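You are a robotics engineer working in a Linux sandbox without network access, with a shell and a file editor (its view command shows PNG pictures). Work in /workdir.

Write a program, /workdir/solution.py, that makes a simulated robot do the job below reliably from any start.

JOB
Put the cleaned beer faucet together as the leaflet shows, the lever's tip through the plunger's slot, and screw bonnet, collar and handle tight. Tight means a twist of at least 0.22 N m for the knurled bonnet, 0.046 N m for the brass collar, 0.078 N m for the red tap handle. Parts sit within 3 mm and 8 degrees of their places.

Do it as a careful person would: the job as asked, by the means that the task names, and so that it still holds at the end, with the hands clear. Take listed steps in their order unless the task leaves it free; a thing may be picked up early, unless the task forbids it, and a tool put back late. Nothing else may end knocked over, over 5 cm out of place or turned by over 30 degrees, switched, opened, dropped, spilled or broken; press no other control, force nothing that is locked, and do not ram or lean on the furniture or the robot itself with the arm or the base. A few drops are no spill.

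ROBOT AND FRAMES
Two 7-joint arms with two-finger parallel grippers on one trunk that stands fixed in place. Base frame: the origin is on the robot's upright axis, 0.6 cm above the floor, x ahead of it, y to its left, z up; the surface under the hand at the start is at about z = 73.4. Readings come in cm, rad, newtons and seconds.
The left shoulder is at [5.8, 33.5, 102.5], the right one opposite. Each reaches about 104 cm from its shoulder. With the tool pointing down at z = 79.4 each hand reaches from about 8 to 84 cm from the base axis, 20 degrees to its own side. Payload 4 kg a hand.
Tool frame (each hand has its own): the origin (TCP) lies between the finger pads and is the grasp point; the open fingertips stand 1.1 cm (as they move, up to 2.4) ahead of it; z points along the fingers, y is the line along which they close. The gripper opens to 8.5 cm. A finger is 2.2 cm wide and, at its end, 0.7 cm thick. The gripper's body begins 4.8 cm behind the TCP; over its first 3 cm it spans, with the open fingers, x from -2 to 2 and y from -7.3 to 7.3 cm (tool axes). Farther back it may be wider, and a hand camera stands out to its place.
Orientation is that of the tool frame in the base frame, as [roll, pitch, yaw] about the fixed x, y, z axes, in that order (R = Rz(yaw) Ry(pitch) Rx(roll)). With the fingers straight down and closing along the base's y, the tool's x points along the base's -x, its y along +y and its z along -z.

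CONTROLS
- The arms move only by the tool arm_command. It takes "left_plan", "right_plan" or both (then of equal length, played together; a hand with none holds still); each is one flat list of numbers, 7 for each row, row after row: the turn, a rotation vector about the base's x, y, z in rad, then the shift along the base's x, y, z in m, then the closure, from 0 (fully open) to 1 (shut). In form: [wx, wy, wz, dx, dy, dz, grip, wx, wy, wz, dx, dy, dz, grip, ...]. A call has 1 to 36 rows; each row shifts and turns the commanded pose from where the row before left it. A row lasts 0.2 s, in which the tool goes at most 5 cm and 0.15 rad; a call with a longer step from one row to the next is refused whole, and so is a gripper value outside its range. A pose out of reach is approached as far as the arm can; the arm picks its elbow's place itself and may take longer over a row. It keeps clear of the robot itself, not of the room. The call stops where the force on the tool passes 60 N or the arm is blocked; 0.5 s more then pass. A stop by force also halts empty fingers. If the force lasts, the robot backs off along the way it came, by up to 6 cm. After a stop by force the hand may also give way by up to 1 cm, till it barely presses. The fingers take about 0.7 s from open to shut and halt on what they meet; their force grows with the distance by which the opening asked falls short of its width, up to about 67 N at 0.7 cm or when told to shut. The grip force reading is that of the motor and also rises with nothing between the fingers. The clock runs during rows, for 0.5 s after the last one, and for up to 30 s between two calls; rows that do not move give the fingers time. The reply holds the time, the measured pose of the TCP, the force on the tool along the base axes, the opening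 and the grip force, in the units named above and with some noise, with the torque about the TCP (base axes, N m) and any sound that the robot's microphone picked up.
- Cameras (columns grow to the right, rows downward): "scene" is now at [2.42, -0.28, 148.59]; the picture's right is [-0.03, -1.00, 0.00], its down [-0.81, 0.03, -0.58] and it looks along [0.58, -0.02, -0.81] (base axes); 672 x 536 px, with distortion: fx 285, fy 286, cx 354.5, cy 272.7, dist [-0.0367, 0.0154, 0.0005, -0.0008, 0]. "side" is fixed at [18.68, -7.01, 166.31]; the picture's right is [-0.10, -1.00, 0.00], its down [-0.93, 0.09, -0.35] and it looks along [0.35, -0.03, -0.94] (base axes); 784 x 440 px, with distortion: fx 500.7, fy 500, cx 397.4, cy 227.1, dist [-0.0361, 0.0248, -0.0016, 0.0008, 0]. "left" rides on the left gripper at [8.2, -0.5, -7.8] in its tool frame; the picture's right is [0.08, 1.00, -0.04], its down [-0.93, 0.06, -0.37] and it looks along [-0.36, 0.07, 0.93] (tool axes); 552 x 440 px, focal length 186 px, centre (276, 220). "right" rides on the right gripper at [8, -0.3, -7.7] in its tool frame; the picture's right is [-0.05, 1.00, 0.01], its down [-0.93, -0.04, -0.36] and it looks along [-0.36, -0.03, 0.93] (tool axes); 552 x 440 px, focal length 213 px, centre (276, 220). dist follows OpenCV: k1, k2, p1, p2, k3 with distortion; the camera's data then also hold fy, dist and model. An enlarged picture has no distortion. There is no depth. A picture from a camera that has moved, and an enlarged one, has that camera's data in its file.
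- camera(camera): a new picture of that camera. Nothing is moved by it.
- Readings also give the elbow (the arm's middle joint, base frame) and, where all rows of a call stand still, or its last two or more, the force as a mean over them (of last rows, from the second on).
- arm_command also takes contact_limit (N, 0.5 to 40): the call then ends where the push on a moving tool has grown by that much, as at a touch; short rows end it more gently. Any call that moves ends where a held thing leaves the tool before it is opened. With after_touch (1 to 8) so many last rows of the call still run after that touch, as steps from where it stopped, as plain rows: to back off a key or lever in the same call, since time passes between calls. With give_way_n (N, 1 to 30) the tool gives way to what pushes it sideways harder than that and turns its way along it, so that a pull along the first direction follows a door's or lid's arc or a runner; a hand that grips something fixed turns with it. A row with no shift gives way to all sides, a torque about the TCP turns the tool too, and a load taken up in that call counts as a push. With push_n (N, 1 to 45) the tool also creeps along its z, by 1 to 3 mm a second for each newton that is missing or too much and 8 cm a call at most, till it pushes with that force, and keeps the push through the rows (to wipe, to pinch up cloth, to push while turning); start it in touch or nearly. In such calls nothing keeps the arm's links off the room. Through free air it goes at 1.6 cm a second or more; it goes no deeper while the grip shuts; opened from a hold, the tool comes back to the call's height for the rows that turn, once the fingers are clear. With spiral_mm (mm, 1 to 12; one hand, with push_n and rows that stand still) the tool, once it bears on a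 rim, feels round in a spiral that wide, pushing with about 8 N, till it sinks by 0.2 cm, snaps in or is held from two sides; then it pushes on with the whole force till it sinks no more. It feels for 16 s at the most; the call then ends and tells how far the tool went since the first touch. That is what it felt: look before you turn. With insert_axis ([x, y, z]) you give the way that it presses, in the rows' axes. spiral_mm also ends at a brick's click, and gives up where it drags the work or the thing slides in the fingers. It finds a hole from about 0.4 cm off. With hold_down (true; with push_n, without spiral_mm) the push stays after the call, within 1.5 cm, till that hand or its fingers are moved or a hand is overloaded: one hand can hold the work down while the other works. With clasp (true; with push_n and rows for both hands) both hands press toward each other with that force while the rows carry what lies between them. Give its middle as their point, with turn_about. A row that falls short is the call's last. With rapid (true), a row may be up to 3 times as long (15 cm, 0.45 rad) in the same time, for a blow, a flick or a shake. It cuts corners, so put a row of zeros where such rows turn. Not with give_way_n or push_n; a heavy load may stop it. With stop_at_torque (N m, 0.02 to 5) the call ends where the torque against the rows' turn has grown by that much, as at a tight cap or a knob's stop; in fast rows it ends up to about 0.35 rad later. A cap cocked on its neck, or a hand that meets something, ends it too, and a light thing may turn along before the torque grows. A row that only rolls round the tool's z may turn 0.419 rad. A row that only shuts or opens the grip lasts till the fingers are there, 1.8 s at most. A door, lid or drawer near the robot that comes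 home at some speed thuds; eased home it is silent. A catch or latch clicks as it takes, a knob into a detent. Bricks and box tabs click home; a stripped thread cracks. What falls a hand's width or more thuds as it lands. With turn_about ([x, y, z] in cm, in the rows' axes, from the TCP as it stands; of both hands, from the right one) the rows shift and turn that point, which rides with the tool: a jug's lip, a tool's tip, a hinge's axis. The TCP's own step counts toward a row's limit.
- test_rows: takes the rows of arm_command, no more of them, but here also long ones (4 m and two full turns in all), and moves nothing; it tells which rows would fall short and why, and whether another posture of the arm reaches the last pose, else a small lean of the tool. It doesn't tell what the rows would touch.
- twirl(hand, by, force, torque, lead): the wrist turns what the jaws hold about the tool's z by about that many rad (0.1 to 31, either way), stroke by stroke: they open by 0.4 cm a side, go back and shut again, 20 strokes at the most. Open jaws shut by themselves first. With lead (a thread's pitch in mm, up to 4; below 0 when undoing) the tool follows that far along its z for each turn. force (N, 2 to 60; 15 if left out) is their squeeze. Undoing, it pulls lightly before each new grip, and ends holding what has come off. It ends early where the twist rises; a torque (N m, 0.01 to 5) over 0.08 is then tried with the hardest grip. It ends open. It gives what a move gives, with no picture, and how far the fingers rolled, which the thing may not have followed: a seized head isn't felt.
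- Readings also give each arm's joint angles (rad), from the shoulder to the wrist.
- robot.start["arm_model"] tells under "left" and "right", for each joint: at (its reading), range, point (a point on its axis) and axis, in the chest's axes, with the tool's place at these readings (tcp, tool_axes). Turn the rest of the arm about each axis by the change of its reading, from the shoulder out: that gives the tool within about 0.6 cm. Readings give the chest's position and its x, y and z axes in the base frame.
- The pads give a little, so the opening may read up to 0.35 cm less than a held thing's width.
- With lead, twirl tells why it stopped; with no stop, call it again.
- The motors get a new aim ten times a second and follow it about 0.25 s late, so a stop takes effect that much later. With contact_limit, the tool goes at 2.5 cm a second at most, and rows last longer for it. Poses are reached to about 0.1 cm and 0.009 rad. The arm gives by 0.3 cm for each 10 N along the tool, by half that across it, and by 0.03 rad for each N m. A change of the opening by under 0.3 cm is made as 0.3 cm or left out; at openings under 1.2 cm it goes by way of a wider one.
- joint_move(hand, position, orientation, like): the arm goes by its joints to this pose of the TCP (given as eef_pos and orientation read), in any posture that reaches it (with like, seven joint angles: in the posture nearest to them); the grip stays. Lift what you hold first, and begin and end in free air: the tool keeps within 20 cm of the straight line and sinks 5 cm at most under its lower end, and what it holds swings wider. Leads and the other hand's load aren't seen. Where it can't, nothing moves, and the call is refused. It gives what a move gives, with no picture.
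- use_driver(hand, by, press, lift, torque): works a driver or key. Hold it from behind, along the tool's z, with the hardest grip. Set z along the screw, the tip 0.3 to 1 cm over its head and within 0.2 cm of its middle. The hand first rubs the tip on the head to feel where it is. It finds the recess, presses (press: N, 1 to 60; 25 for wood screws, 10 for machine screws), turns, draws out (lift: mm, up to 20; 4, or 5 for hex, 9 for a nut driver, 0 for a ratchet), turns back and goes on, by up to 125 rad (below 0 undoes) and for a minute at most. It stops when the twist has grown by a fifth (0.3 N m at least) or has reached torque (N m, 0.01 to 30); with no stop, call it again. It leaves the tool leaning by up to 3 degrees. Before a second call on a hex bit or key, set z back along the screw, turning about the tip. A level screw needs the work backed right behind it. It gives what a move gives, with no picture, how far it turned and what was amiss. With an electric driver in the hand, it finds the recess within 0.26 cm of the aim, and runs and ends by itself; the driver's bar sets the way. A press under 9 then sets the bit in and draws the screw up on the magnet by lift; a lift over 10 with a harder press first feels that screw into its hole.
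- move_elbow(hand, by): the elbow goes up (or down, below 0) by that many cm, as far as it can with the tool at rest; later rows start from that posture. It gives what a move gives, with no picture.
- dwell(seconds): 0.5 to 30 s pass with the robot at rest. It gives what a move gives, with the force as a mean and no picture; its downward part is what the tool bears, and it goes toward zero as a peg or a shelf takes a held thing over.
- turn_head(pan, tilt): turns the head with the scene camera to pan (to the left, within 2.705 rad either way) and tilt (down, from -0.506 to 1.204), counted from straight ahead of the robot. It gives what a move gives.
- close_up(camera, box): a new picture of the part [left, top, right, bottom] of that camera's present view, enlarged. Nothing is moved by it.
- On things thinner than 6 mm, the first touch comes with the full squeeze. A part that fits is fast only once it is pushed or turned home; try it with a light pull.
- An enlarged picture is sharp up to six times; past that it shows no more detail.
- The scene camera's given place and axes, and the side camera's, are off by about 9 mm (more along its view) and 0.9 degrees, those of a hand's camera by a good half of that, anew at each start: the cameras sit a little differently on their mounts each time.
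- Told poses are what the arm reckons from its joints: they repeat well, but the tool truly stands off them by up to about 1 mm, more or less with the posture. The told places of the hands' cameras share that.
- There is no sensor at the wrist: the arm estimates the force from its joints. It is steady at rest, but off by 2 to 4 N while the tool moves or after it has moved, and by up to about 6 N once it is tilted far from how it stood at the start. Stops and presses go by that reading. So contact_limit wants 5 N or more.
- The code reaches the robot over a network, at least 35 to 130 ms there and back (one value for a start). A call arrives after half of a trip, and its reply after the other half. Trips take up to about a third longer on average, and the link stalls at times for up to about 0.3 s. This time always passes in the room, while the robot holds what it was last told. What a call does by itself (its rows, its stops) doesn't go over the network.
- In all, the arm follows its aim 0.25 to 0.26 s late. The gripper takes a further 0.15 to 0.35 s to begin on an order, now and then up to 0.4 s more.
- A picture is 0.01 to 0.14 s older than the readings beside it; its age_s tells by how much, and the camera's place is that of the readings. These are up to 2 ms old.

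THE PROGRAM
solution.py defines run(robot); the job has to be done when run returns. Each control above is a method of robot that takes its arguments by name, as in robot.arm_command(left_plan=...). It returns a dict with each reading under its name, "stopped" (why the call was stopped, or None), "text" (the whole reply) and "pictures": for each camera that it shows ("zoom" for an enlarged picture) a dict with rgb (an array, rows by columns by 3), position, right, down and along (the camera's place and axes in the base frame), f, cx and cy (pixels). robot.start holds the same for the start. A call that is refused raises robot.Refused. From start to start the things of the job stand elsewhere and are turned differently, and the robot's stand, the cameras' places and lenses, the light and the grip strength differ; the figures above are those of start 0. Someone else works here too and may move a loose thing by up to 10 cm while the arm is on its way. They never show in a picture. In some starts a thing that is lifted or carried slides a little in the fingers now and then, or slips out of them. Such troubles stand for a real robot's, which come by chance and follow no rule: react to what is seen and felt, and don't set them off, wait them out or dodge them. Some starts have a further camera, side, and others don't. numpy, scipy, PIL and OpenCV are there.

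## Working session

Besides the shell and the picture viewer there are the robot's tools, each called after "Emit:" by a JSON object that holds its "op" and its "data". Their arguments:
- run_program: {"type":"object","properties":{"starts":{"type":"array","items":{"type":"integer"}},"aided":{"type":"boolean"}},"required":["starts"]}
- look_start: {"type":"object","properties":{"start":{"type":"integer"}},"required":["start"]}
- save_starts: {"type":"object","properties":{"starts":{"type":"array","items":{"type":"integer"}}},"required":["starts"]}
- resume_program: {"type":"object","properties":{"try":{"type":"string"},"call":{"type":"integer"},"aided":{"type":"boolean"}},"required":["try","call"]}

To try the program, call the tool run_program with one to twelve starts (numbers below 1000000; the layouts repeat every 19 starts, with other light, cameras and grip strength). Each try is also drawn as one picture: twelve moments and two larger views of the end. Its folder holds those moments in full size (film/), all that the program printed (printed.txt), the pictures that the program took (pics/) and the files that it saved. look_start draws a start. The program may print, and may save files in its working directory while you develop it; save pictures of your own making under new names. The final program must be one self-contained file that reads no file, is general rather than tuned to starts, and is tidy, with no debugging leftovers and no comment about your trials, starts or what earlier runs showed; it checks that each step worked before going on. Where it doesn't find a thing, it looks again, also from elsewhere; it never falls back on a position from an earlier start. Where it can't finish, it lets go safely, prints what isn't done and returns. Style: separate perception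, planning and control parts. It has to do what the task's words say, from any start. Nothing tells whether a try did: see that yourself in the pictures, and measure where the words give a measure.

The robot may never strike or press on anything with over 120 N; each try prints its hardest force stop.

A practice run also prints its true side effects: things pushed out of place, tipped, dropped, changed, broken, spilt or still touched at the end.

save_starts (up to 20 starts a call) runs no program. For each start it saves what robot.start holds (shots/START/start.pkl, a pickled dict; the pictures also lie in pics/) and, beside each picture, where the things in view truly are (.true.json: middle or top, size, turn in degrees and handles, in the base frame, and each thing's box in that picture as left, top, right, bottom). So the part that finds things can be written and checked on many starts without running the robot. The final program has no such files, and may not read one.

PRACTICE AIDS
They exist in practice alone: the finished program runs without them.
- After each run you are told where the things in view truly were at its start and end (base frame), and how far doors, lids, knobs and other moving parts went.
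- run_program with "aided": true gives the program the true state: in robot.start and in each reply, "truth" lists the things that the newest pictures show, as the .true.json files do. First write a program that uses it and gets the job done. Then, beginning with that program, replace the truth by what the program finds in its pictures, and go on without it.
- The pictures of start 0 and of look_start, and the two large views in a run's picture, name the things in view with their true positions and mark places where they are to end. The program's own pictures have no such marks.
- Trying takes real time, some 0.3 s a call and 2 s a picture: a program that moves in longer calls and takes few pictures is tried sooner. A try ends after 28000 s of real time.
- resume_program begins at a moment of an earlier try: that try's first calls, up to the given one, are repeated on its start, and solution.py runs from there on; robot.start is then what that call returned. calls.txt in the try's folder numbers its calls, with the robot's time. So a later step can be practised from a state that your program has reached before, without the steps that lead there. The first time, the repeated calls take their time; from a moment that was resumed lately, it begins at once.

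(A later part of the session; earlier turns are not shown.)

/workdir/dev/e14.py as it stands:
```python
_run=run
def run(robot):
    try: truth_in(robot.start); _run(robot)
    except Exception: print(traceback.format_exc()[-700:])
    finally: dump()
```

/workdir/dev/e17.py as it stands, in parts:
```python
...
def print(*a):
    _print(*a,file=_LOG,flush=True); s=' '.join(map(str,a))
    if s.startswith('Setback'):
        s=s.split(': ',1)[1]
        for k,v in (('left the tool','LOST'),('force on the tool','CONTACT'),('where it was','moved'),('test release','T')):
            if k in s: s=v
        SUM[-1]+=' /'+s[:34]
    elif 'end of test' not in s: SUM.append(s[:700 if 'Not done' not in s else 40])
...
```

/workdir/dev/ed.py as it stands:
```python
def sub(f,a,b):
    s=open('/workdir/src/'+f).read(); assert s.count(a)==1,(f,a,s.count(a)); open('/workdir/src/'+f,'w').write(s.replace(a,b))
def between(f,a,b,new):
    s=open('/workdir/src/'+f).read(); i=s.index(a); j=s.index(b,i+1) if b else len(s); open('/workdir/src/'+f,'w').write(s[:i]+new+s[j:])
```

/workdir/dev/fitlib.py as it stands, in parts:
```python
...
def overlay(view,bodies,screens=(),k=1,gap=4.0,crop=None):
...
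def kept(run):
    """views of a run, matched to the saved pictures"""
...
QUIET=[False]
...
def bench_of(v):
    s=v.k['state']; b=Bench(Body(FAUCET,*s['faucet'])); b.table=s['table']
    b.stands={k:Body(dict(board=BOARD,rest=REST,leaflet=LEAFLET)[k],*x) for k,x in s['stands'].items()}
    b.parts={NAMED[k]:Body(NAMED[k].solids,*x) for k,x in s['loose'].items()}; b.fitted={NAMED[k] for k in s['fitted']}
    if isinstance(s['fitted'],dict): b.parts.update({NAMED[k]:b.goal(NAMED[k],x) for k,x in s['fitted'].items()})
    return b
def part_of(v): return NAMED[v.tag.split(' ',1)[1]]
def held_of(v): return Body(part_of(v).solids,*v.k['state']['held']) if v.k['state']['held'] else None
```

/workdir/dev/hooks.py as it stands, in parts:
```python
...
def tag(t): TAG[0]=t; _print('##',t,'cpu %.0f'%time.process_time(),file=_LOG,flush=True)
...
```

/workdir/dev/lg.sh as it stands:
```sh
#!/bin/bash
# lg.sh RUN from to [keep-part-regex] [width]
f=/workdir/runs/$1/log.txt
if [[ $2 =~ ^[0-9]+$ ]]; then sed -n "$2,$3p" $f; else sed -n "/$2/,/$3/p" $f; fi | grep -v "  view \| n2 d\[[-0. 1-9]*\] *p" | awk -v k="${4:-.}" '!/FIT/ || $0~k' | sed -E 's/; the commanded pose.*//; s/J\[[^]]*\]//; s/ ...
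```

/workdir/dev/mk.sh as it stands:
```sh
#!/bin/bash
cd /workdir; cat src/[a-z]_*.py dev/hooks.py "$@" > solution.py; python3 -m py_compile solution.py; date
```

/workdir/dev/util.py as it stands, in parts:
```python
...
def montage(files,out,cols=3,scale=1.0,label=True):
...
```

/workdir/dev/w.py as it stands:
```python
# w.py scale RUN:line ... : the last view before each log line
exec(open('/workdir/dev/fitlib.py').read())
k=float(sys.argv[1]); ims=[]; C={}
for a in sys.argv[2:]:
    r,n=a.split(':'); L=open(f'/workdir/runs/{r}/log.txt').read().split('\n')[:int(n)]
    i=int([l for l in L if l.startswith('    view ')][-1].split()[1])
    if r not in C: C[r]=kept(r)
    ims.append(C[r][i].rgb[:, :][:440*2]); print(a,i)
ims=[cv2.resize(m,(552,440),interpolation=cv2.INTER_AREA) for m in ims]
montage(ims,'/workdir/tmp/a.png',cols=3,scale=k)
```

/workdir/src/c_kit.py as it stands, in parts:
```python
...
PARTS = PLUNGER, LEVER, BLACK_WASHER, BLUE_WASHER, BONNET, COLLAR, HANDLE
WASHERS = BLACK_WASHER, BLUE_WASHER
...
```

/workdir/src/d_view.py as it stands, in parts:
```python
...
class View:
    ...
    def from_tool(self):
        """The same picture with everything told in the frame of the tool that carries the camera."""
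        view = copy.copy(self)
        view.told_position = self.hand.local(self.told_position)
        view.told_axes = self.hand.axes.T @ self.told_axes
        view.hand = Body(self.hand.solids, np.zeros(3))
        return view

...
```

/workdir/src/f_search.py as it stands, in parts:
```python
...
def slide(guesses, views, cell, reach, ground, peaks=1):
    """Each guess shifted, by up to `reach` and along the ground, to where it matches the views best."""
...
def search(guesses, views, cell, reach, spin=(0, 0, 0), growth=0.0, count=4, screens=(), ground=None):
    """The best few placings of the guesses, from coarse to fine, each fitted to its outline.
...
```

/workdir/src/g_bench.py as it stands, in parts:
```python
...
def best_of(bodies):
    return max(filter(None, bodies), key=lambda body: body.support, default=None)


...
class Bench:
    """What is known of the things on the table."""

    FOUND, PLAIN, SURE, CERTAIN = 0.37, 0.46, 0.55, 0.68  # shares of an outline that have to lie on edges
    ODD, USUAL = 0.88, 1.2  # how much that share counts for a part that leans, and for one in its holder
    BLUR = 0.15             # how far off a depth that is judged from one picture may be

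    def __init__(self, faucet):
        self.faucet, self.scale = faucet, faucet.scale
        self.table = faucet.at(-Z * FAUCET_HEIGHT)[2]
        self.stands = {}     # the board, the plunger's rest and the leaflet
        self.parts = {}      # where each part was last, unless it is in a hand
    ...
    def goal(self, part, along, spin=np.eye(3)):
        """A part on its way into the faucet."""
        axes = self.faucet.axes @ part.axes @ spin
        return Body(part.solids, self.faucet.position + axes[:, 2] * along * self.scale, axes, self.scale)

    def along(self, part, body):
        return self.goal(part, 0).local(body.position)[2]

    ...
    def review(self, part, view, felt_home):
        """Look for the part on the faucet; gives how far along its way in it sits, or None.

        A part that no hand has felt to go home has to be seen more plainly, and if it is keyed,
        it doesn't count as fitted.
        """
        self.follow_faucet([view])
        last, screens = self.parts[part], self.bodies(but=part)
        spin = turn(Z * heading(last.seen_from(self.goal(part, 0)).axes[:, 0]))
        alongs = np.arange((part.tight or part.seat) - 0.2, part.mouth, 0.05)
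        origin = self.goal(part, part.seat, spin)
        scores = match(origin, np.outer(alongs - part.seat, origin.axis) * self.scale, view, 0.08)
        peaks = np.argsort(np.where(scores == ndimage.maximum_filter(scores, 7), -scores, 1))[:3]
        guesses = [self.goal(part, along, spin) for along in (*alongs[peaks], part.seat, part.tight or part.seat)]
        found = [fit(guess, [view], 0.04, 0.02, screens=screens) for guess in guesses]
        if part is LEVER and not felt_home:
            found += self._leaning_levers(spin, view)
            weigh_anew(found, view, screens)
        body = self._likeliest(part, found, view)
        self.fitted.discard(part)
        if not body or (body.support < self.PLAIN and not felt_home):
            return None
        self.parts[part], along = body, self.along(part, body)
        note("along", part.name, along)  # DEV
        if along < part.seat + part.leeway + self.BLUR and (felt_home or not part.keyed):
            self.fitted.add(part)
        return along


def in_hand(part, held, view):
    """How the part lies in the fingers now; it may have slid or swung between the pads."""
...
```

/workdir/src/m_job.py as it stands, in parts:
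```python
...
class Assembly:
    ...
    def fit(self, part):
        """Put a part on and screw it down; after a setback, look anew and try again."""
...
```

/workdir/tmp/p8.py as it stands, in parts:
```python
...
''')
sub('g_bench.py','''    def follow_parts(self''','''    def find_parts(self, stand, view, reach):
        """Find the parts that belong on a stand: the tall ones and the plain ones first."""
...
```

View /workdir/tmp/a.png

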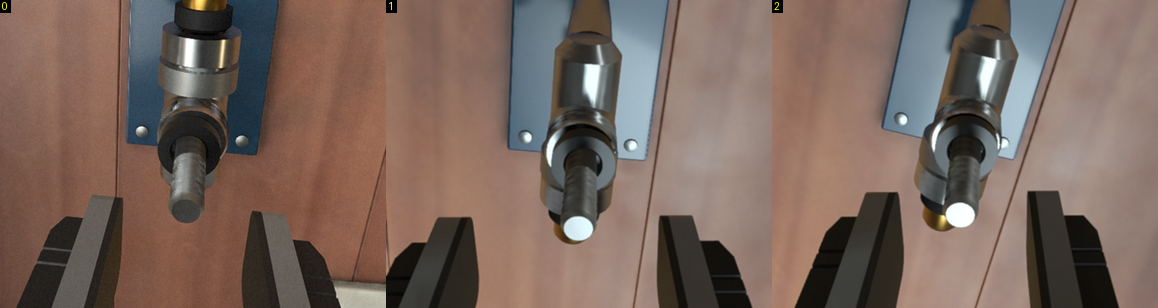

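```bash
cd /workdir && cat > dev/t10.py <<'E'
# review: along and support for the part that is there, and support for the next one, which isn't
exec(open('/workdir/dev/fitlib.py').read())
QUIET[0]=True; S=[]
_l=Bench._likeliest
def lk(self,part,c,view):
    _l(self,part,c,view); a=best_of(c); S[:]=a.support,self.along(part,a); return None
Bench._likeliest=lk
import collections; T=collections.defaultdict(list)
for r in [d.split('/')[-1] for p in sys.argv[2:] for d in sorted(glob.glob(f'/workdir/runs/{p}*'))]:
    V=kept(r)
    for i,part in enumerate(PARTS):
        vs=[v for v in V if v.tag in ('insert '+part.name,) and not v.k['state']['held']]
        for v in vs if sys.argv[1] in part.name else ():
            b=bench_of(v); b.review(part,v,True); T[part.name,'there'].append(list(S))
        if vs and i<6 and sys.argv[1] in PARTS[i+1].name:
            v=vs[-1]; b=bench_of(v); nxt=PARTS[i+1]; b.parts[part]=b.goal(part,part.seat); b.fitted.add(part); b.parts[nxt]=b.goal(nxt,nxt.seat); b.review(nxt,v,False); T[nxt.name,'absent'].append(list(S))
for k in sorted(T):
    a=np.array(T[k]); print(k,len(a),'sup',np.percentile(a[:,0],[0,10,50,100]).round(2),'along',np.percentile(a[:,1],[0,10,50,90,100]).round(2))
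E
export OMP_NUM_THREADS=1; python3 dev/t10.py washer 026 027 030 031; python3 - <<'E'
exec(open('/workdir/dev/ed.py').read())
sub('g_bench.py','''        found = [fit(guess, [view], 0.04, 0.02, screens=screens) for guess in guesses]
''','''        if part in WASHERS:  # they have play round the stem
            guesses += slide([origin], [view], 0.05, (0.25, 0.25, 0), None)
        found = [fit(guess, [view], 0.04, 0.02, screens=screens) for guess in guesses]
''')
E
python3 dev/t10.py washer 026 027 030 031
```

```text
('black ball washer', 'absent') 17 sup [0.02 0.05 0.17 0.31] along [2.19 2.19 2.39 3.54 5.09]
('black ball washer', 'there') 18 sup [0.2  0.55 0.74 0.9 ] along [2.19 2.31 2.39 2.39 2.41]
('blue friction washer', 'absent') 17 sup [0.   0.   0.   0.44] along [2.68 2.68 2.69 2.69 2.7 ]
('blue friction washer', 'there') 17 sup [0.76 0.78 0.84 0.91] along [2.69 2.81 2.89 2.96 3.09]
('black ball washer', 'absent') 17 sup [0.02 0.09 0.25 0.47] along [2.19 2.33 2.39 2.39 5.04]
('black ball washer', 'there') 18 sup [0.57 0.63 0.74 0.9 ] along [2.34 2.37 2.39 2.39 2.41]
('blue friction washer', 'absent') 17 sup [0.   0.   0.   0.44] along [2.68 2.68 2.69 2.69 2.88]
('blue friction washer', 'there') 17 sup [0.8  0.81 0.84 0.91] along [2.74 2.86 2.89 2.96 3.09]
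```

```bash
cd /workdir && sed -i 's/= 0.37, 0.46, 0.55, 0.68/= 0.37, 0.48, 0.55, 0.68/' src/g_bench.py && dev/mk.sh dev/e14.py
```

```text
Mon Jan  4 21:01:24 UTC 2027
```

Emit:
{"op": "run_program", "data": {"starts": [116,118,119,120,121,122,123,124], "aided": true}}

```text
start 116: the program ran to its end; ended at 883 s after 250 calls; force stops 0; side effects: none; picture: runs/032_start116/film.png
truly, at the start (base frame, cm): valve plunger middle [61.0, -28.7, 76.2], turned -56.0 degrees; ball lever middle [50.7, 13.4, 78.0], turned -95.0 degrees; black ball washer middle [45.1, 13.8, 75.8], turned -106.0 degrees; blue friction washer middle [45.6, 19.2, 75.7], turned 88.0 degrees; knurled bonnet middle [45.2, 23.9, 75.7], turned -85.0 degrees; brass collar middle [51.0, 20.9, 75.1], turned 56.0 degrees; red tap handle middle [50.4, 26.6, 78.6], turned -62.0 degrees; plunger rest middle [60.5, -27.9, 74.9], turned -56.0 degrees; faucet leaflet middle [83.0, 3.1, 88.0], turned -91.0 degrees; drying board middle [48.4, 19.1, 75.1], turned -95.0 degrees; white spacer middle [45.8, -47.0, 75.7], turned -89.0 degrees
truly, at the end (base frame, cm): valve plunger middle [58.4, -5.6, 81.5], turned -98.0 degrees; ball lever middle [58.6, -4.1, 84.2], turned -98.0 degrees; black ball washer middle [58.7, -4.1, 84.2], turned -111.0 degrees; blue friction washer middle [58.6, -4.1, 84.6], turned 83.0 degrees; knurled bonnet middle [58.6, -4.0, 84.0], turned 159.0 degrees; brass collar middle [58.6, -4.1, 85.9], turned -36.0 degrees; red tap handle middle [58.6, -4.1, 90.5], turned -168.0 degrees; white spacer middle [41.6, -60.1, 75.7], turned -65.0 degrees; rubber bumper middle [38.4, -64.9, 74.6], turned -98.0 degrees; white spacer middle [45.8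, -47.0, 75.7], turned -89.0 degrees; rubber bumper middle [46.3, -65.9, 74.6], turned -98.0 degrees; black rod grip middle [56.2, -67.3, 77.6], turned -98.0 degrees; scrap tray middle [54.5, -55.8, 75.1], turned -71.0 degrees; red player middle [41.8, -91.8, 74.8], turned -98.0 degrees; plunger rest middle [60.5, -27.9, 74.9], turned -55.0 degrees
Setback with the blue friction washer: the board isn't where it was.
The faucet is together; bonnet, collar and handle are tight.

start 118: the program ran to its end; ended at 799 s after 232 calls; force stops 0; side effects: none; picture: runs/032_start118/film.png
truly, at the start (base frame, cm): valve plunger middle [69.9, -23.8, 77.2], turned -65.0 degrees; ball lever middle [70.4, 10.3, 79.1], turned -99.0 degrees; black ball washer middle [64.4, 11.3, 76.8], turned 113.0 degrees; blue friction washer middle [65.4, 16.9, 76.7], turned 84.0 degrees; knurled bonnet middle [64.9, 23.1, 76.7], turned -153.0 degrees; brass collar middle [71.5, 14.3, 76.0], turned -95.0 degrees; red tap handle middle [71.9, 23.6, 79.8], turned 175.0 degrees; drying board middle [68.3, 16.6, 76.1], turned -99.0 degrees; plunger rest middle [69.4, -22.9, 75.8], turned -65.0 degrees
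truly, at the end (base frame, cm): valve plunger middle [61.8, -2.7, 82.9], turned -95.0 degrees; ball lever middle [62.0, -1.1, 85.8], turned -100.0 degrees; black ball washer middle [62.0, -1.1, 85.7], turned 37.0 degrees; blue friction washer middle [62.0, -1.2, 86.2], turned 82.0 degrees; knurled bonnet middle [62.0, -1.1, 85.6], turned -129.0 degrees; brass collar middle [62.0, -1.1, 87.6], turned -40.0 degrees; red tap handle middle [62.0, -1.1, 92.5], turned -119.0 degrees; rubber bumper middle [45.1, -62.9, 75.6], turned -95.0 degrees; white spacer middle [50.9, -55.1, 76.4], turned -85.0 degrees; rubber bumper middle [53.0, -63.6, 75.6], turned -95.0 degrees; white spacer middle [51.3, -44.8, 76.4], turned -83.0 degrees; black rod grip middle [63.0, -64.4, 78.2], turned -95.0 degrees; scrap tray middle [62.7, -46.2, 75.9], turned -67.0 degrees; red player middle [42.0, -89.1, 75.6], turned -95.0 degrees; red player middle [50.0, -89.7, 75.6], turned -95.0 degrees
The faucet is together; bonnet, collar and handle are tight.

start 119: the program ran to its end; ended at 1196 s after 391 calls; force stops 0; side effects: none; picture: runs/032_start119/film.png
truly, at the start (base frame, cm): valve plunger middle [61.4, -37.0, 76.2], turned -93.0 degrees; ball lever middle [73.4, 2.5, 77.9], turned -46.0 degrees; black ball washer middle [69.6, -1.3, 75.8], turned -25.0 degrees; blue friction washer middle [66.0, 2.5, 75.7], turned -36.0 degrees; knurled bonnet middle [63.7, 5.5, 75.7], turned -121.0 degrees; brass collar middle [69.9, 5.4, 75.1], turned -23.0 degrees; red tap handle middle [66.7, 8.9, 78.5], turned -97.0 degrees; drying board middle [67.8, 4.4, 75.1], turned -46.0 degrees
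truly, at the end (base frame, cm): valve plunger middle [59.0, -9.3, 81.3], turned -95.0 degrees; ball lever middle [59.1, -7.9, 83.9], turned -97.0 degrees; black ball washer middle [59.2, -7.9, 83.9], turned -5.0 degrees; blue friction washer middle [59.2, -7.8, 84.2], turned -62.0 degrees; knurled bonnet middle [59.1, -7.9, 83.7], turned -21.0 degrees; brass collar middle [59.1, -7.9, 85.6], turned 133.0 degrees; red tap handle middle [59.1, -7.9, 89.9], turned 135.0 degrees; white spacer middle [44.6, -60.9, 75.7], turned -74.0 degrees; white spacer middle [42.1, -49.8, 75.7], turned -150.0 degrees; rubber bumper middle [45.5, -73.6, 74.7], turned -101.0 degrees; scrap tray middle [56.8, -55.5, 75.1], turned -71.0 degrees; rubber bumper middle [50.1, -75.4, 74.7], turned -131.0 degrees; black rod grip middle [65.3, -71.6, 77.8], turned -100.0 degrees; plunger rest middle [61.4, -36.1, 74.9], turned -93.0 degrees
Setback with the blue friction washer: it doesn't go home.
Setback with the blue friction washer: the blue friction washer isn't where it was.
The faucet is together; bonnet, collar and handle are tight.

start 120: the program ran to its end; ended at 991 s after 282 calls; force stops 0; side effects: none; picture: runs/032_start120/film.png
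truly, at the start (base frame, cm): valve plunger middle [59.6, -27.4, 77.3], turned -59.0 degrees; ball lever middle [55.9, 2.8, 79.2], turned -71.0 degrees; black ball washer middle [50.4, 0.9, 76.9], turned -71.0 degrees; blue friction washer middle [48.4, 6.5, 76.8], turned 123.0 degrees; knurled bonnet middle [45.7, 10.0, 76.8], turned 155.0 degrees; brass collar middle [52.2, 8.5, 76.1], turned 99.0 degrees; red tap handle middle [51.8, 16.3, 79.9], turned 180.0 degrees; drying board middle [51.3, 7.3, 76.2], turned -71.0 degrees; plunger rest middle [59.1, -26.6, 76.0], turned -59.0 degrees
truly, at the end (base frame, cm): valve plunger middle [62.2, -10.3, 82.9], turned -87.0 degrees; ball lever middle [62.1, -8.6, 85.8], turned -89.0 degrees; black ball washer middle [62.1, -8.6, 85.8], turned -89.0 degrees; blue friction washer middle [62.1, -8.6, 86.2], turned 88.0 degrees; knurled bonnet middle [62.1, -8.7, 85.6], turned -118.0 degrees; brass collar middle [62.1, -8.6, 87.6], turned -53.0 degrees; red tap handle middle [62.1, -8.6, 92.4], turned -154.0 degrees; white spacer middle [50.1, -59.0, 76.5], turned -129.0 degrees; white spacer middle [57.0, -66.2, 76.5], turned -103.0 degrees; rubber bumper middle [53.6, -72.2, 75.7], turned -87.0 degrees; rubber bumper middle [61.5, -71.8, 75.7], turned -87.0 degrees; scrap tray middle [69.5, -51.2, 76.1], turned -80.0 degrees; black rod grip middle [71.5, -71.2, 78.7], turned -87.0 degrees; plunger rest middle [59.6, -26.2, 76.0], turned -64.0 degrees
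Setback with the valve plunger: stopped in row 13 (right hand): the held thing left the tool; the commanded pose is now the measured one.
Setback with the valve plunger: it can't be put on as it is held.
The faucet is together; bonnet, collar and handle are tight.

start 121: the program ran to its end; ended at 800 s after 237 calls; force stops 0; side effects: none; picture: runs/032_start121/film.png
truly, at the start (base frame, cm): valve plunger middle [50.1, -25.9, 77.2], turned -94.0 degrees; ball lever middle [61.7, 10.9, 78.9], turned -75.0 degrees; black ball washer middle [56.8, 9.5, 76.9], turned 108.0 degrees; blue friction washer middle [55.5, 14.6, 76.8], turned -74.0 degrees; knurled bonnet middle [53.3, 18.7, 76.8], turned 72.0 degrees; brass collar middle [61.1, 13.8, 76.2], turned -28.0 degrees; red tap handle middle [60.0, 22.5, 79.5], turned 4.0 degrees; plunger rest middle [50.2, -25.0, 76.0], turned -94.0 degrees; drying board middle [57.9, 15.2, 76.2], turned -75.0 degrees; white spacer middle [46.1, -44.3, 76.7], turned -64.0 degrees
truly, at the end (base frame, cm): valve plunger middle [58.5, -2.7, 82.2], turned -95.0 degrees; ball lever middle [58.6, -1.3, 84.8], turned -95.0 degrees; black ball washer middle [58.6, -1.3, 84.7], turned 106.0 degrees; blue friction washer middle [58.6, -1.3, 85.1], turned -76.0 degrees; knurled bonnet middle [58.6, -1.3, 84.5], turned 96.0 degrees; brass collar middle [58.6, -1.3, 86.3], turned 93.0 degrees; red tap handle middle [58.6, -1.3, 90.6], turned 125.0 degrees; white spacer middle [37.7, -59.6, 76.7], turned -134.0 degrees; rubber bumper middle [44.1, -65.6, 75.9], turned -42.0 degrees; rubber bumper middle [51.4, -63.9, 75.9], turned -71.0 degrees; white spacer middle [46.1, -44.3, 76.7], turned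 -64.0 degrees; black rod grip middle [58.6, -62.3, 79.0], turned -134.0 degrees; scrap tray middle [54.1, -52.7, 76.4], turned -68.0 degrees; red player middle [37.8, -89.1, 76.0], turned -95.0 degrees; red player middle [45.8, -89.8, 76.0], turned -95.0 degrees; plunger rest middle [50.2, -25.0, 76.0], turned -94.0 degrees
The faucet is together; bonnet, collar and handle are tight.

start 122: the program ran to its end; ended at 977 s after 302 calls; force stops 0; side effects: none; picture: runs/032_start122/film.png
truly, at the start (base frame, cm): valve plunger middle [77.9, -14.0, 76.3], turned -100.0 degrees; ball lever middle [61.5, 29.1, 78.2], turned -60.0 degrees; black ball washer middle [54.6, 27.4, 75.9], turned -101.0 degrees; blue friction washer middle [54.0, 33.3, 75.8], turned 127.0 degrees; knurled bonnet middle [52.9, 40.3, 75.8], turned -177.0 degrees; brass collar middle [60.2, 34.9, 75.1], turned 128.0 degrees; red tap handle middle [57.5, 38.3, 78.9], turned 166.0 degrees; drying board middle [56.8, 33.6, 75.2], turned -81.0 degrees; faucet leaflet middle [82.1, 20.4, 88.0], turned -84.0 degrees
truly, at the end (base frame, cm): valve plunger middle [66.1, 9.7, 81.9], turned -86.0 degrees; ball lever middle [66.0, 11.4, 84.8], turned -96.0 degrees; black ball washer middle [66.0, 11.4, 84.7], turned -39.0 degrees; blue friction washer middle [66.0, 11.3, 85.1], turned 140.0 degrees; knurled bonnet middle [66.0, 11.4, 84.5], turned -113.0 degrees; brass collar middle [66.0, 11.4, 86.5], turned 161.0 degrees; red tap handle middle [66.0, 11.4, 91.3], turned -144.0 degrees; white spacer middle [56.0, -50.9, 75.5], turned -135.0 degrees; rubber bumper middle [60.5, -52.5, 74.7], turned -84.0 degrees; white spacer middle [57.9, -35.7, 75.5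], turned -51.0 degrees; rubber bumper middle [68.5, -51.7, 74.7], turned -84.0 degrees; drying board middle [56.7, 33.6, 75.2], turned -82.0 degrees; red player middle [62.3, -78.7, 74.8], turned -84.0 degrees; red player middle [70.2, -77.9, 74.8], turned -84.0 degrees
Setback with the valve plunger: it can't be put on as it is held.
Setback with the brass collar: the brass collar isn't where it was.
The faucet is together; bonnet, collar and handle are tight.

start 123: the program ran to its end; ended at 842 s after 246 calls; force stops 0; side effects: none; picture: runs/032_start123/film.png
truly, at the start (base frame, cm): valve plunger middle [53.3, -16.4, 77.0], turned -44.0 degrees; ball lever middle [57.3, 15.0, 78.9], turned -124.0 degrees; black ball washer middle [52.4, 18.2, 76.6], turned -123.0 degrees; blue friction washer middle [55.6, 23.3, 76.5], turned -128.0 degrees; knurled bonnet middle [57.7, 26.4, 76.5], turned 64.0 degrees; brass collar middle [58.5, 20.8, 75.8], turned 124.0 degrees; red tap handle middle [62.8, 22.6, 79.6], turned -134.0 degrees; plunger rest middle [52.6, -15.7, 75.7], turned -44.0 degrees; drying board middle [58.1, 21.5, 75.9], turned -124.0 degrees
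truly, at the end (base frame, cm): valve plunger middle [61.9, -5.4, 82.6], turned -98.0 degrees; ball lever middle [62.1, -3.9, 85.6], turned -100.0 degrees; black ball washer middle [62.1, -3.9, 85.5], turned 173.0 degrees; blue friction washer middle [62.1, -3.9, 85.9], turned -104.0 degrees; knurled bonnet middle [62.1, -3.8, 85.3], turned -165.0 degrees; brass collar middle [62.1, -3.9, 87.4], turned -140.0 degrees; red tap handle middle [62.1, -3.9, 92.2], turned 64.0 degrees; white spacer middle [42.7, -57.7, 76.2], turned -98.0 degrees; rubber bumper middle [41.7, -64.6, 75.3], turned -98.0 degrees; white spacer middle [43.5, -45.5, 76.2], turned -84.0 degrees; rubber bumper middle [49.6, -65.7, 75.3], turned -98.0 degrees; black rod grip middle [59.5, -67.1, 78.1], turned -98.0 degrees; scrap tray middle [63.6, -56.9, 75.7], turned -140.0 degrees; red player middle [37.2, -90.5, 75.5], turned -98.0 degrees; red player middle [45.1, -91.6, 75.5], turned -98.0 degrees
The faucet is together; bonnet, collar and handle are tight.

start 124: the program ran to its end; ended at 788 s after 223 calls; force stops 0; side effects: none; picture: runs/032_start124/film.png
truly, at the start (base frame, cm): valve plunger middle [55.8, -19.6, 76.4], turned -103.0 degrees; ball lever middle [60.3, 22.6, 78.0], turned -79.0 degrees; black ball washer middle [54.1, 26.6, 76.0], turned -79.0 degrees; blue friction washer middle [55.2, 21.7, 75.9], turned -84.0 degrees; knurled bonnet middle [52.3, 31.9, 75.9], turned 152.0 degrees; brass collar middle [60.6, 25.5, 75.3], turned 105.0 degrees; red tap handle middle [59.6, 32.6, 78.6], turned 99.0 degrees; drying board middle [56.8, 27.2, 75.4], turned -79.0 degrees; plunger rest middle [56.0, -18.7, 75.2], turned -103.0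 degrees
truly, at the end (base frame, cm): valve plunger middle [61.0, -2.8, 81.3], turned -92.0 degrees; ball lever middle [61.1, -1.3, 83.9], turned -95.0 degrees; black ball washer middle [61.1, -1.3, 83.8], turned -19.0 degrees; blue friction washer middle [61.0, -1.3, 84.2], turned -102.0 degrees; knurled bonnet middle [61.1, -1.4, 83.7], turned 8.0 degrees; brass collar middle [61.1, -1.3, 85.5], turned -84.0 degrees; red tap handle middle [61.1, -1.3, 89.7], turned -121.0 degrees; white spacer middle [47.5, -57.0, 75.8], turned -92.0 degrees; rubber bumper middle [47.3, -64.0, 74.9], turned -92.0 degrees; white spacer middle [45.2, -45.4, 75.8], turned -125.0 degrees; rubber bumper middle [55.3, -64.2, 74.9], turned -92.0 degrees; scrap tray middle [61.8, -54.1, 75.4], turned -129.0 degrees; black rod grip middle [65.3, -64.5, 78.1], turned -92.0 degrees; red player middle [45.6, -90.3, 75.1], turned -92.0 degrees; red player middle [53.6, -90.5, 75.1], turned -92.0 degrees; drying board middle [56.7, 27.2, 75.4], turned -79.0 degrees
The faucet is together; bonnet, collar and handle are tight.
```

```bash
cd /workdir && cat > dev/around.sh <<'E'
#!/bin/bash
# around.sh RUN k before after regex [width]: log round the k-th setback
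n=$(grep -n "^Setback" /workdir/runs/$1/log.txt | sed -n "$2p" | cut -d: -f1); echo "== $1 line $n"
/workdir/dev/lg.sh $1 $((n-$3)) $((n+$4)) "$5" 260 | sed -E 's/lean\[[-0. ]*\] //; s/ g0\.[0-9]//; s/^ \[[0-9.]+\]//; s/.insert_axis.: \[[^]]*\]//' | uniq | cut -c1-${6:-150}
E
chmod +x dev/around.sh; dev/around.sh 032_start116 1 5 0 "board"; grep "FIT board" runs/032_start116/log.txt | sed -E 's/ x .* sup/ sup/' | tr -s ' \n' ' '; echo; dev/around.sh 032_start119 1 75 22 "blue|held same|stem"; dev/around.sh 032_start122 1 26 0 "plunger|held"
```

```text
== 032_start116 line 213
## pick blue  cpu 64
 plan blue  seats 1.12 left [0. 0. 0. 1.48] proper_holds 1.87
 l n9 d[-13.24 23.06 0.68] p[45.35 19.2 90.88] yaw1.48 f[0.9 -0.3 -0.6] w2.86 
 FIT board [48.12 19.20 73.83] z [0. 0. 1.] sup0.35 
Setback with the blue : the board isn't where it was.
 FIT board [48.222 18.899 73.834] sup0.69 FIT board [48.231 18.93 73.834] sup0.59 FIT board [48.28 19.107 73.834] sup0.40 FIT board [47.977 19.17 73.834] sup0.45 FIT board [48.125 19.201 73.834] sup0.35 FIT board [48.231 18.914 73.834] sup0.59 FIT board [48.23 18.939 73.834] sup0.60 FIT board [48.29 19.051 73.834] sup0.72 FIT board [48.318 19.1 73.834] sup0.59 FIT board [48.233 19.21 73.834] sup0.43 FIT board [48.223 19.193 73.834] sup0.57 
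== 032_start119 line 284
 r n15 d[-19.31 -49.94 9.09] p[39.94 -58.03 99.93] yaw-2.20 f[-1. -0.4 0.6] w2.84 
 l n18 d[26.07 -55.59 -9.17] p[65.94 2.41 90.94] yaw1.82 f[0.9 0.2 0.1] w2.8 
 FIT blue  [65.94 2.46 75.59] z [0. 0. 1.] sup0.82 0.82 0.67 ERR[-0.06 -0.03 0.04]
 FIT blue  [65.93 2.48 75.54] z [0.00 0.00 1.] sup0.75 0.75 0.68 ERR[-0.06 -0.02 -0.01]
 l n4 d[-0.13 0.06 -9.13] cl12 p[65.87 2.53 81.77] yaw1.82 f[0.2 0.5 0.5] w2.8 
 FIT blue  [65.93 2.45 75.59] z [0. 0. 1.] sup0.83 0.83 0.73 ERR[-0.06 -0.05 0.04]
 FIT blue  [65.93 2.46 75.56] z [0. -0.00 1.] sup0.74 0.74 0.75 ERR[-0.07 -0.03 0.01]
 l n11 d[-0. -0.01 -4.2] cl10 p[65.88 2.46 77.58] yaw1.82 f[-0.1 0.4 -0.3] w2.8 
 l n3 d[0. 0. 0.] p[65.96 2.58 77.51] yaw1.82 f[0.2 -0.4 0.8] w1.76 g34.7 
 TRUE blue  ([66.0, 2.6, 75.9], -27.0, 10, [75.5, 76.2])
 l n6 d[0. 0. 2.4] cl20 p[65.93 2.55 79.99] yaw1.82 f[1. 0.3 0.1] w1.76 g35.1 
## insert blue  cpu 70
 l n22 d[-10.51 -8.98 12.12] p[55.47 -6.45 92.11] yaw1.23 f[1.2 0.5 -0.3] w1.76 g34.8 
 l n3 d[3.77 -1.33 -1.] p[59.2 -7.81 91.09] yaw1.23 f[0.7 0.6 0.5] w1.76 g34.5 
 FIT held same [0.09 0.01 1.89] z [-0.00 -0.00 -1.] sup0.12 
 TRUE blue  ([59.2, -7.8, 89.5], -60.0, 11, [89.1, 89.8])
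 FIT blue  [59.53 -6.90 88.34] z [-0.07 -0.20 0.97] sup0.00 ERR[0.32 0.86 -1.02]
 l n7 d[-3.6 1.97 1.96] p[55.56 -5.79 93.02] lean[-0.17 0.11] yaw0.97 f[0.3 -0.6 0.] w1.76 g34.9 
 l n3 d[3.3 -2.26 -1.] p[58.97 -8.1 92.11] lean[-0.17 0.11] yaw0.97 f[0.2 0.7 0.3] w1.76 g34.8 
 FIT held same [-0.95 -0.00 2.74] z [0.21 -0.00 -0.97] sup0.25 
 TRUE blue  ([58.8, -8.4, 90.4], -74.0, 15, [90.0, 90.8])
 FIT blue  [59.19 -7.82 89.22] z [-0.00 0.00 1.] sup0.00 ERR[0.39 0.58 -1.03]
 FIT stem [59.22 -7.86 82.97] z [0.00 0.00 1.] sup0.62 
 l n2 d[0.07 0.02 -1.83] cl12 p[58.97 -8.06 90.18] lean[-0.17 0.11] yaw0.97 f[0.3 0.3 -0.6] w1.76 g35.0 
 l n14 d[-0.01 -0.03 -3.48] cl8 p[59.02 -8.14 88.98] lean[-0.17 0.11] yaw0.97 f[1.2 0.7 1.] w1.76 g34.8 stopped in row 8 (left hand): CONTACT
 at [-0. 0.02 2.09]
 l n3 d[0. 0. 0.] {'push_n': 8, 'spiral_mm': 3, } p[59.01 -7.95 88.92] lean[-0.17 0.10] yaw0.97 f[0.3 1.3 7.8] w1.76 g34.5 the left tool went since th
 at [-0.18 0.01 2.04]
 l n5 d[0. 0. 1.81] cl20 p[58.85 -7.88 90.12] lean[-0.17 0.11] yaw0.97 f[1.5 0.9 -0.2] w1.76 g34.8 
 l n3 d[0.16 -0.07 0.61] cl20 p[59. -8.03 90.66] lean[-0.17 0.10] yaw0.97 f[0.9 0.1 -0.7] w1.76 g34.9 
 l n6 d[-3.3 2.08 2.16] p[55.68 -5.96 92.89] lean[-0.17 0.11] yaw0.96 f[0.1 0.5 -0.3] w1.76 g34.6 
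 l n3 d[3.3 -2.27 -1.] p[59. -8.19 91.89] lean[-0.17 0.11] yaw0.96 f[0.7 -0.5 -1.1] w1.76 g34.7 
 FIT held same [-0.94 -0.01 2.75] z [0.21 -0.00 -0.97] sup0.24 
 TRUE blue  ([58.8, -8.4, 90.3], -74.0, 14, [89.9, 90.6])
 FIT blue  [59.22 -7.91 88.99] z [-0.00 -0.00 1.] sup0.00 ERR[0.42 0.48 -1.16]
 FIT stem [59.21 -7.83 82.96] z [-0.00 -0.00 1.] sup0.67 
 l n2 d[-0.03 0.03 -1.73] cl12 p[58.95 -8.18 90.16] lean[-0.17 0.11] yaw0.96 f[0. 1.9 0.4] w1.76 g34.7 
 l n14 d[0.02 0. -3.48] cl8 p[58.99 -8.15 88.97] lean[-0.17 0.11] yaw0.96 f[1. -0.1 0.6] w1.76 g34.8 stopped in row 8 (left hand): CONTACT
 at [0.04 0.00 2.09]
 l n3 d[0. 0. 0.] {'push_n': 8, 'spiral_mm': 3, } p[59.21 -8.28 88.97] lean[-0.17 0.11] yaw0.94 f[0.3 1.4 7.8] w1.76 g35.1 the left tool went since th
 at [0.16 0.25 2.09]
Setback with the blue : it doesn't go home.
## recover blue  cpu 73
 l n3 d[0. 0. 0.] p[59.19 -8.27 88.97] lean[-0.17 0.11] yaw0.94 f[0.4 1.4 0.2] w2.84 heard: thud
 l n4 d[-0.06 0.04 4.2] p[59.04 -8.28 92.44] lean[-0.17 0.11] yaw0.96 f[0.3 -0.2 0.6] w2.84 
 l n1 d[0.03 0.03 0.02] p[59.19 -8.2 93.2] lean[-0.17 0.11] yaw0.94 f[0.1 0.6 -0.7] w2.84 
 l n19 d[-19.18 66.21 6.81] p[39.99 58.06 100.01] yaw2.19 f[1.2 0. -0.3] w2.84 
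 r n16 d[19.21 50.16 -9.29] p[59.17 -7.77 90.57] yaw-1.60 f[0. -1.5 0.4] w4.04 
 TRUE blue  ([47.7, -6.7, 74.7], -33.0, 90, [73.5, 75.9])
 FIT blue  [59.21 -7.93 83.83] z [0.00 0.00 1.] sup0.00 0.76 0.0 ERR[11.51 -1.24 9.28]
 FIT blue  [59.19 -7.95 85.53] z [-0. 0. 1.] sup0.00 0.22 0.0 ERR[11.5 -1.25 10.97]
 r n4 d[-6. 0. -0.07] p[53.22 -7.77 90.59] yaw-1.60 f[-0.6 -1.1 -0.4] w4.04 
 TRUE blue  ([47.7, -6.7, 74.7], -33.0, 90, [73.5, 75.9])
 FIT blue  [59.22 -7.89 83.93] z [-0.00 0.00 1.] sup0.00 0.74 0.0 ERR[11.53 -1.2 9.38]
 FIT blue  [59.23 -7.91 86.46] z [-0.00 0.00 1.] sup0.00 0.14 0.0 ERR[11.53 -1.22 11.91]
 r n1 d[0.01 0.07 0.13] p[53.19 -7.78 90.69] yaw-1.60 f[0. -1.5 -1.] w4.04 
 r n15 d[-13.22 -50.23 9.23] p[40.04 -58. 99.94] yaw-2.20 f[-1.4 -1.1 -1.1] w4.04 
== 032_start122 line 103
 r n6 d[0. 0. 2.4] cl20 p[77.12 -17.02 80.05] lean[-0.02 -0.13] yaw-1.74 f[-1.9 -0.2 -2.3] w1.94 g91.9 
## insert plunger cpu 54
 r n20 d[-14.19 17.44 4.26] p[62.87 0.35 84.4] lean[0.01 -0.14] yaw-1.46 f[-1.8 -0.6 -1.3] w1.98 g91.9 
 r n3 d[3.94 0.42 -1.] p[66.82 0.73 83.26] lean[0.01 -0.14] yaw-1.46 f[-1.1 -1.7 -1.4] w1.98 g91.9 
 FIT held was [6.27 0.00 1.36] z [-1. -0.00 0.00] sup0.00 
 FIT held same [6.29 -0.01 1.37] z [-1. -0.00 0.00] sup0.13 
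 FIT held other [3.89 0.03 6.3] z [-0.80 0.00 -0.59] sup0.33 
 roll -16.0 0.70
 TRUE plunger ([67.2, 2.9, 79.6], -100.0, 59, [76.2, 83.0])
 FIT plunger [67.32 4.67 77.00] z [0.00 -0.80 0.59] sup0.00 ERR[0.14 -0.9 -0.61]
 r n11 d[-4.6 -1.22 3.92] p[62.22 -0.48 87.26] lean[0.68 -0.29] yaw-1.33 f[-2. -1.8 -2.3] w1.98 g91.8 
 r n3 d[3.64 0.36 -2.87] p[65.85 -0.12 84.35] lean[0.68 -0.29] yaw-1.33 f[-3.1 -1.2 -3.] w1.98 g91.4 
 FIT held was [3.89 0.03 6.3] z [-0.80 0.00 -0.59] sup0.00 
 FIT held same [3.9 0.05 6.30] z [-0.80 0.00 -0.59] sup0.29 
 FIT held other [3.51 0.04 7.13] z [-0.55 0.00 -0.83] sup0.40 
 roll 4.0 0.83
 TRUE plunger ([66.3, 3.9, 82.7], -95.0, 25, [80.4, 85.1])
 FIT plunger [66.69 7.06 81.03] z [-0.04 -0.94 0.31] sup0.00 ERR[0.24 0. -0.63]
Setback with the plunger: it can't be put on as it is held.
```

```bash
cd /workdir && a=$(grep -n "held was" runs/032_start119/log.txt | sed -n 4p | cut -d: -f1); b=$(grep -n "held was" runs/032_start122/log.txt | sed -n 1p | cut -d: -f1);  c=$(grep -n "held was" runs/032_start118/log.txt | sed -n 4p | cut -d: -f1); python3 dev/w.py 0.8 032_start119:$a 032_start118:$c 032_start122:$b; cat > dev/t15.py <<'E'
import sys,re,glob,collections,numpy as np
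A=collections.defaultdict(list)
for pat in sys.argv[1:]:
  for f in sorted(glob.glob(f'/workdir/runs/{pat}*/log.txt')):
    L=open(f).read().split('\n'); tag=''
    for i,l in enumerate(L):
        if l.startswith('## '): tag=l[3:].rsplit(' cpu',1)[0]
        if l.startswith('    view'): n=int(l.split()[1])
        if 'held same' in l:
            s=[float(re.search(r'sup([\d.]+)',x)[1]) for x in L[i:i+2]]
            e=[x for x in L[i:i+6] if 'ERR' in x]
            e=np.linalg.norm(np.array(re.search(r'ERR\[([^\]]*)\]',e[0])[1].split(),float)) if e else 0
            A[tag[7:]].append((*s,e))
            if max(s)<.4 or e>.38 or s[1]>s[0]+.06: print(f.split('/')[-2],n,tag[7:17],s,round(e,2),end='; ')
print()
for k,v in A.items(): v=np.array(v); print(k,len(v),np.percentile(v[:,:2].max(1),[0,10,50]).round(2),np.percentile(v[:,2],[50,90,100]).round(2))
E
python3 dev/t15.py 026 027 028 029 03
```

```text
032_start119:239 40
032_start118:231 40
032_start122:84 22
026_start102 46 knurled bo [0.58, 0.66] 0.1; 026_start102 56 brass coll [0.64, 0.8] 0.04; 026_start102 66 red tap ha [0.44, 0.66] 0.14; 026_start105 34 black ball [0.41, 0.62] 0.18; 027_start107 68 ball lever [0.64, 0.72] 0.17; 028_start101 106 ball lever [0.45, 0.62] 0.21; 029_start0 232 ball lever [0.31, 0.32] 0.3; 029_start0 238 ball lever [0.46, 0.52] 0.92; 029_start0 241 ball lever [0.49, 0.57] 0.78; 029_start0 244 ball lever [0.55, 0.56] 0.78; 030_start109 28 ball lever [0.45, 0.55] 0.14; 031_start104 66 red tap ha [0.47, 0.57] 0.07; 031_start104 74 red tap ha [0.21, 0.49] 0.04; 031_start116 28 ball lever [0.39, 0.47] 1.24; 031_start116 31 ball lever [0.46, 0.58] 1.25; 031_start116 34 ball lever [0.51, 0.47] 1.54; 031_start116 40 black ball [0.65, 0.65] 0.42; 031_start116 47 black ball [0.27, 0.84] 0.15; 031_start117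 28 ball lever [0.59, 0.67] 0.11; 031_start117 65 red tap ha [0.61, 0.69] 0.07; 031_start117 94 red tap ha [0.67, 0.76] 0.15; 032_start116 28 ball lever [0.31, 0.44] 1.38; 032_start116 31 ball lever [0.37, 0.43] 1.43; 032_start116 37 black ball [0.65, 0.64] 0.46; 032_start116 66 brass coll [0.71, 0.74] 0.4; 032_start116 76 red tap ha [0.49, 0.66] 0.43; 032_start118 66 red tap ha [0.58, 0.66] 0.19; 032_start119 40 blue frict [0.12, 0.27] 1.37; 032_start119 43 blue frict [0.25, 0.25] 1.24; 032_start119 46 blue frict [0.24, 0.26] 1.32; 032_start120 36 valve plun [0.27, 0.29] 0.19; 032_start120 42 ball lever [0.32, 0.37] 0.08; 032_start120 69 brass coll [0.06, 0.7] 0.06; 032_start121 69 red tap ha [0.56, 0.77] 0.19; 032_start122 22 valve plun [0.13, 0.33] 1.1; 032_start122 25 valve plun [0.29, 0.4] 0.67; 032_start122 83 red tap ha [0.33, 0.56] 0.24; 
valve plunger 36 [0.29 0.44 0.68] [0.13 0.27 1.1 ]
ball lever 43 [0.32 0.43 0.53] [0.15 1.18 1.54]
black ball washer 26 [0.5  0.55 0.65] [0.11 0.18 0.46]
blue friction washer 28 [0.25 0.47 0.64] [0.11 0.6  1.37]
knurled bonnet 24 [0.54 0.62 0.72] [0.11 0.14 0.2 ]
brass collar 23 [0.63 0.66 0.74] [0.1  0.16 0.4 ]
red tap handle 29 [0.49 0.55 0.66] [0.12 0.2  0.43]
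```

View /workdir/tmp/a.png

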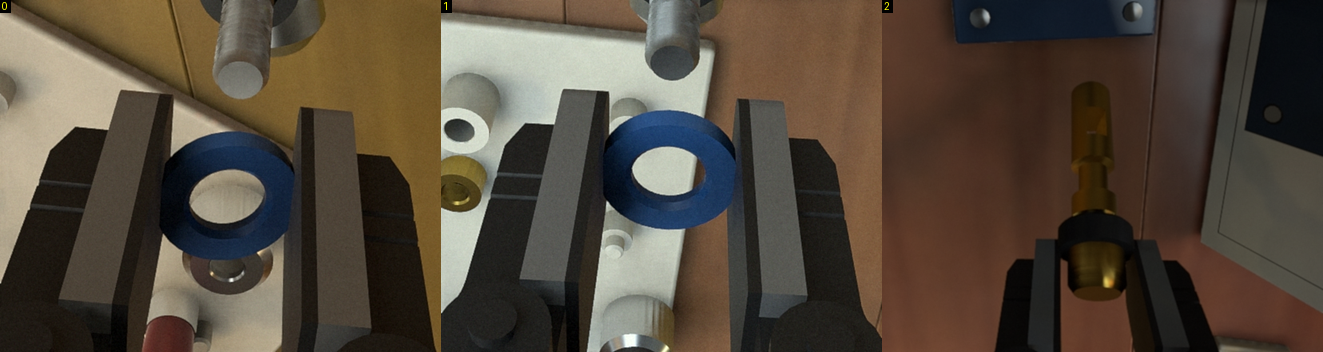

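```bash
cd /workdir && n=$(grep -n "## pick ball" runs/032_start116/log.txt | head -1 | cut -d: -f1); dev/lg.sh 032_start116 $((n+18)) $((n+62)) "lever|held" 150 | sed -E 's/lean\[[-0. ]*\] //; s/ g0\.[0-9]//; s/^ \[[0-9.]+\]//' | uniq; grep mount runs/032_start116/log.txt; cat > tmp/x3.py <<'E'
exec(open('/workdir/dev/fitlib.py').read())
QUIET[0]=True; ims=[]
for r,n in (('032_start116',28),('032_start116',31),('032_start116',37)):
    v=kept(r)[n]; h=held_of(v); f=in_hand(part_of(v),h,v); ims.append(overlay(v.from_tool(),[f]))
montage(ims,'/workdir/tmp/a.png',cols=3,scale=.85)
E
OMP_NUM_THREADS=1 python3 tmp/x3.py
```

```text
 l n3 d[0. 0. 0.] p[50.49 13.48 80.94] yaw1.48 f[1.2 -0.8 -0.4] w0.88 g30.8 
 TRUE lever ([50.7, 13.4, 78.0], -95.0, 0, [74.8, 81.2])
 l n6 d[0. 0. 2.4] cl20 p[50.45 13.54 83.35] yaw1.48 f[1.5 0.1 -1.] w0.88 g30.5 
## insert lever cpu 50
 l n22 d[4.12 -16.96 9.96] p[54.52 -3.4 93.34] lean[-0.01 -0.00] yaw1.43 f[-1.1 -0.4 -1.8] w0.88 g30.2 
 l n3 d[3.96 -0.55 -1.] p[58.5 -3.95 92.23] lean[-0.01 -0.00] yaw1.43 f[-0.1 0. -0.2] w0.88 g30.4 
 FIT held was [-0.06 0.03 6.24] z [0.01 -0.00 -1.] sup0.00 
 FIT held same [-0.05 0.02 6.25] z [0.01 -0.00 -1.] sup0.31 
 FIT held other [0.05 0.04 7.18] z [-0.18 -0.00 -0.98] sup0.44 
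 TRUE lever ([58.5, -4.1, 89.4], -93.0, 1, [86.2, 92.6])
 FIT lever [58.49 -4.13 85.04] z [0.02 0.20 0.97] sup0.00 ERR[0.06 0.6 -1.24]
 l n6 d[-4.07 -0.5 1.43] p[54.41 -4.47 93.65] lean[0.17 -0.02] yaw1.43 f[1.4 -0.7 -1.3] w0.88 g30.3 
 l n3 d[3.96 -0.53 -1.] p[58.38 -4.92 92.64] lean[0.17 -0.02] yaw1.43 f[-0.1 -1.5 -1.] w0.88 g30.5 
 FIT held was [0.05 0.04 7.18] z [-0.18 -0.00 -0.98] sup0.44 
 FIT held same [0.04 0.04 7.18] z [-0.18 -0.00 -0.98] sup0.37 
 FIT held other [-0.05 0.04 7.13] z [-0.15 -0.00 -0.98] sup0.43 
 TRUE lever ([58.4, -4.5, 89.9], -92.0, 10, [86.6, 93.2])
 FIT lever [58.52 -3.70 85.56] z [-0.00 0.01 1.] sup0.00 ERR[0.12 0.83 -1.16]
 l n2 d[0.06 -0.01 -1.88] cl12 p[58.44 -5.05 90.79] lean[0.17 -0.02] yaw1.43 f[0.1 -1.6 0.1] w0.88 g30.4 
 l n14 d[0. 0. -3.31] cl8 p[58.48 -5.02 88.08] lean[0.17 -0.02] yaw1.43 f[-1.4 1.2 7.3] w0.88 g30.2 stopped in row 14 (left hand): CONTACT
 at [0.03 -0.01 0.35]
 l n3 d[0. 0. 0.] {'push_n': 8, 'spiral_mm': 3, 'insert_axis': [-0.0, -0.0, -1.0]} p[58.25 -4.68 87.94] lean[0.15 -0.05] yaw1.47 f[-0.1 0.4 6.
 at [-0.12 -0.06 0.18]
 l n3 d[0. 0. 0.] p[58.25 -4.68 87.94] lean[0.15 -0.05] yaw1.47 f[-0.2 -1.2 -0.4] w1.87 
 l n4 d[-0.17 0.02 4.2] p[58.13 -4.71 92.16] lean[0.15 -0.05] yaw1.47 f[0.1 -0.2 -1.] w1.87 
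 TRUE lever ([58.6, -4.0, 84.2], -98.0, 0, [81.1, 87.4])
 FIT lever [58.63 -3.82 80.63] z [0.00 0.00 1.] sup0.60 0.6 1.0 ERR[0.04 0.18 -0.38]
 FIT lever [58.63 -3.82 80.68] z [0.00 -0.00 1.] sup0.60 0.6 1.0 ERR[0.04 0.16 -0.33]
 along lever -0.56
## pick black  cpu 52
 plan black  seats 0.94 left [0. 0. 0. 1.48] proper_holds 1.87
 l n8 d[-13.09 18.51 -1.3] p[44.96 13.87 90.84] yaw1.48 f[0.9 -0.7 -0.6] w2.89 
    mount left [-0.178 -0.003  0.684  0.002 -0.003 -0.006]
    mount right [ 0.337 -0.467 -0.027  0.003 -0.002  0.001]
```

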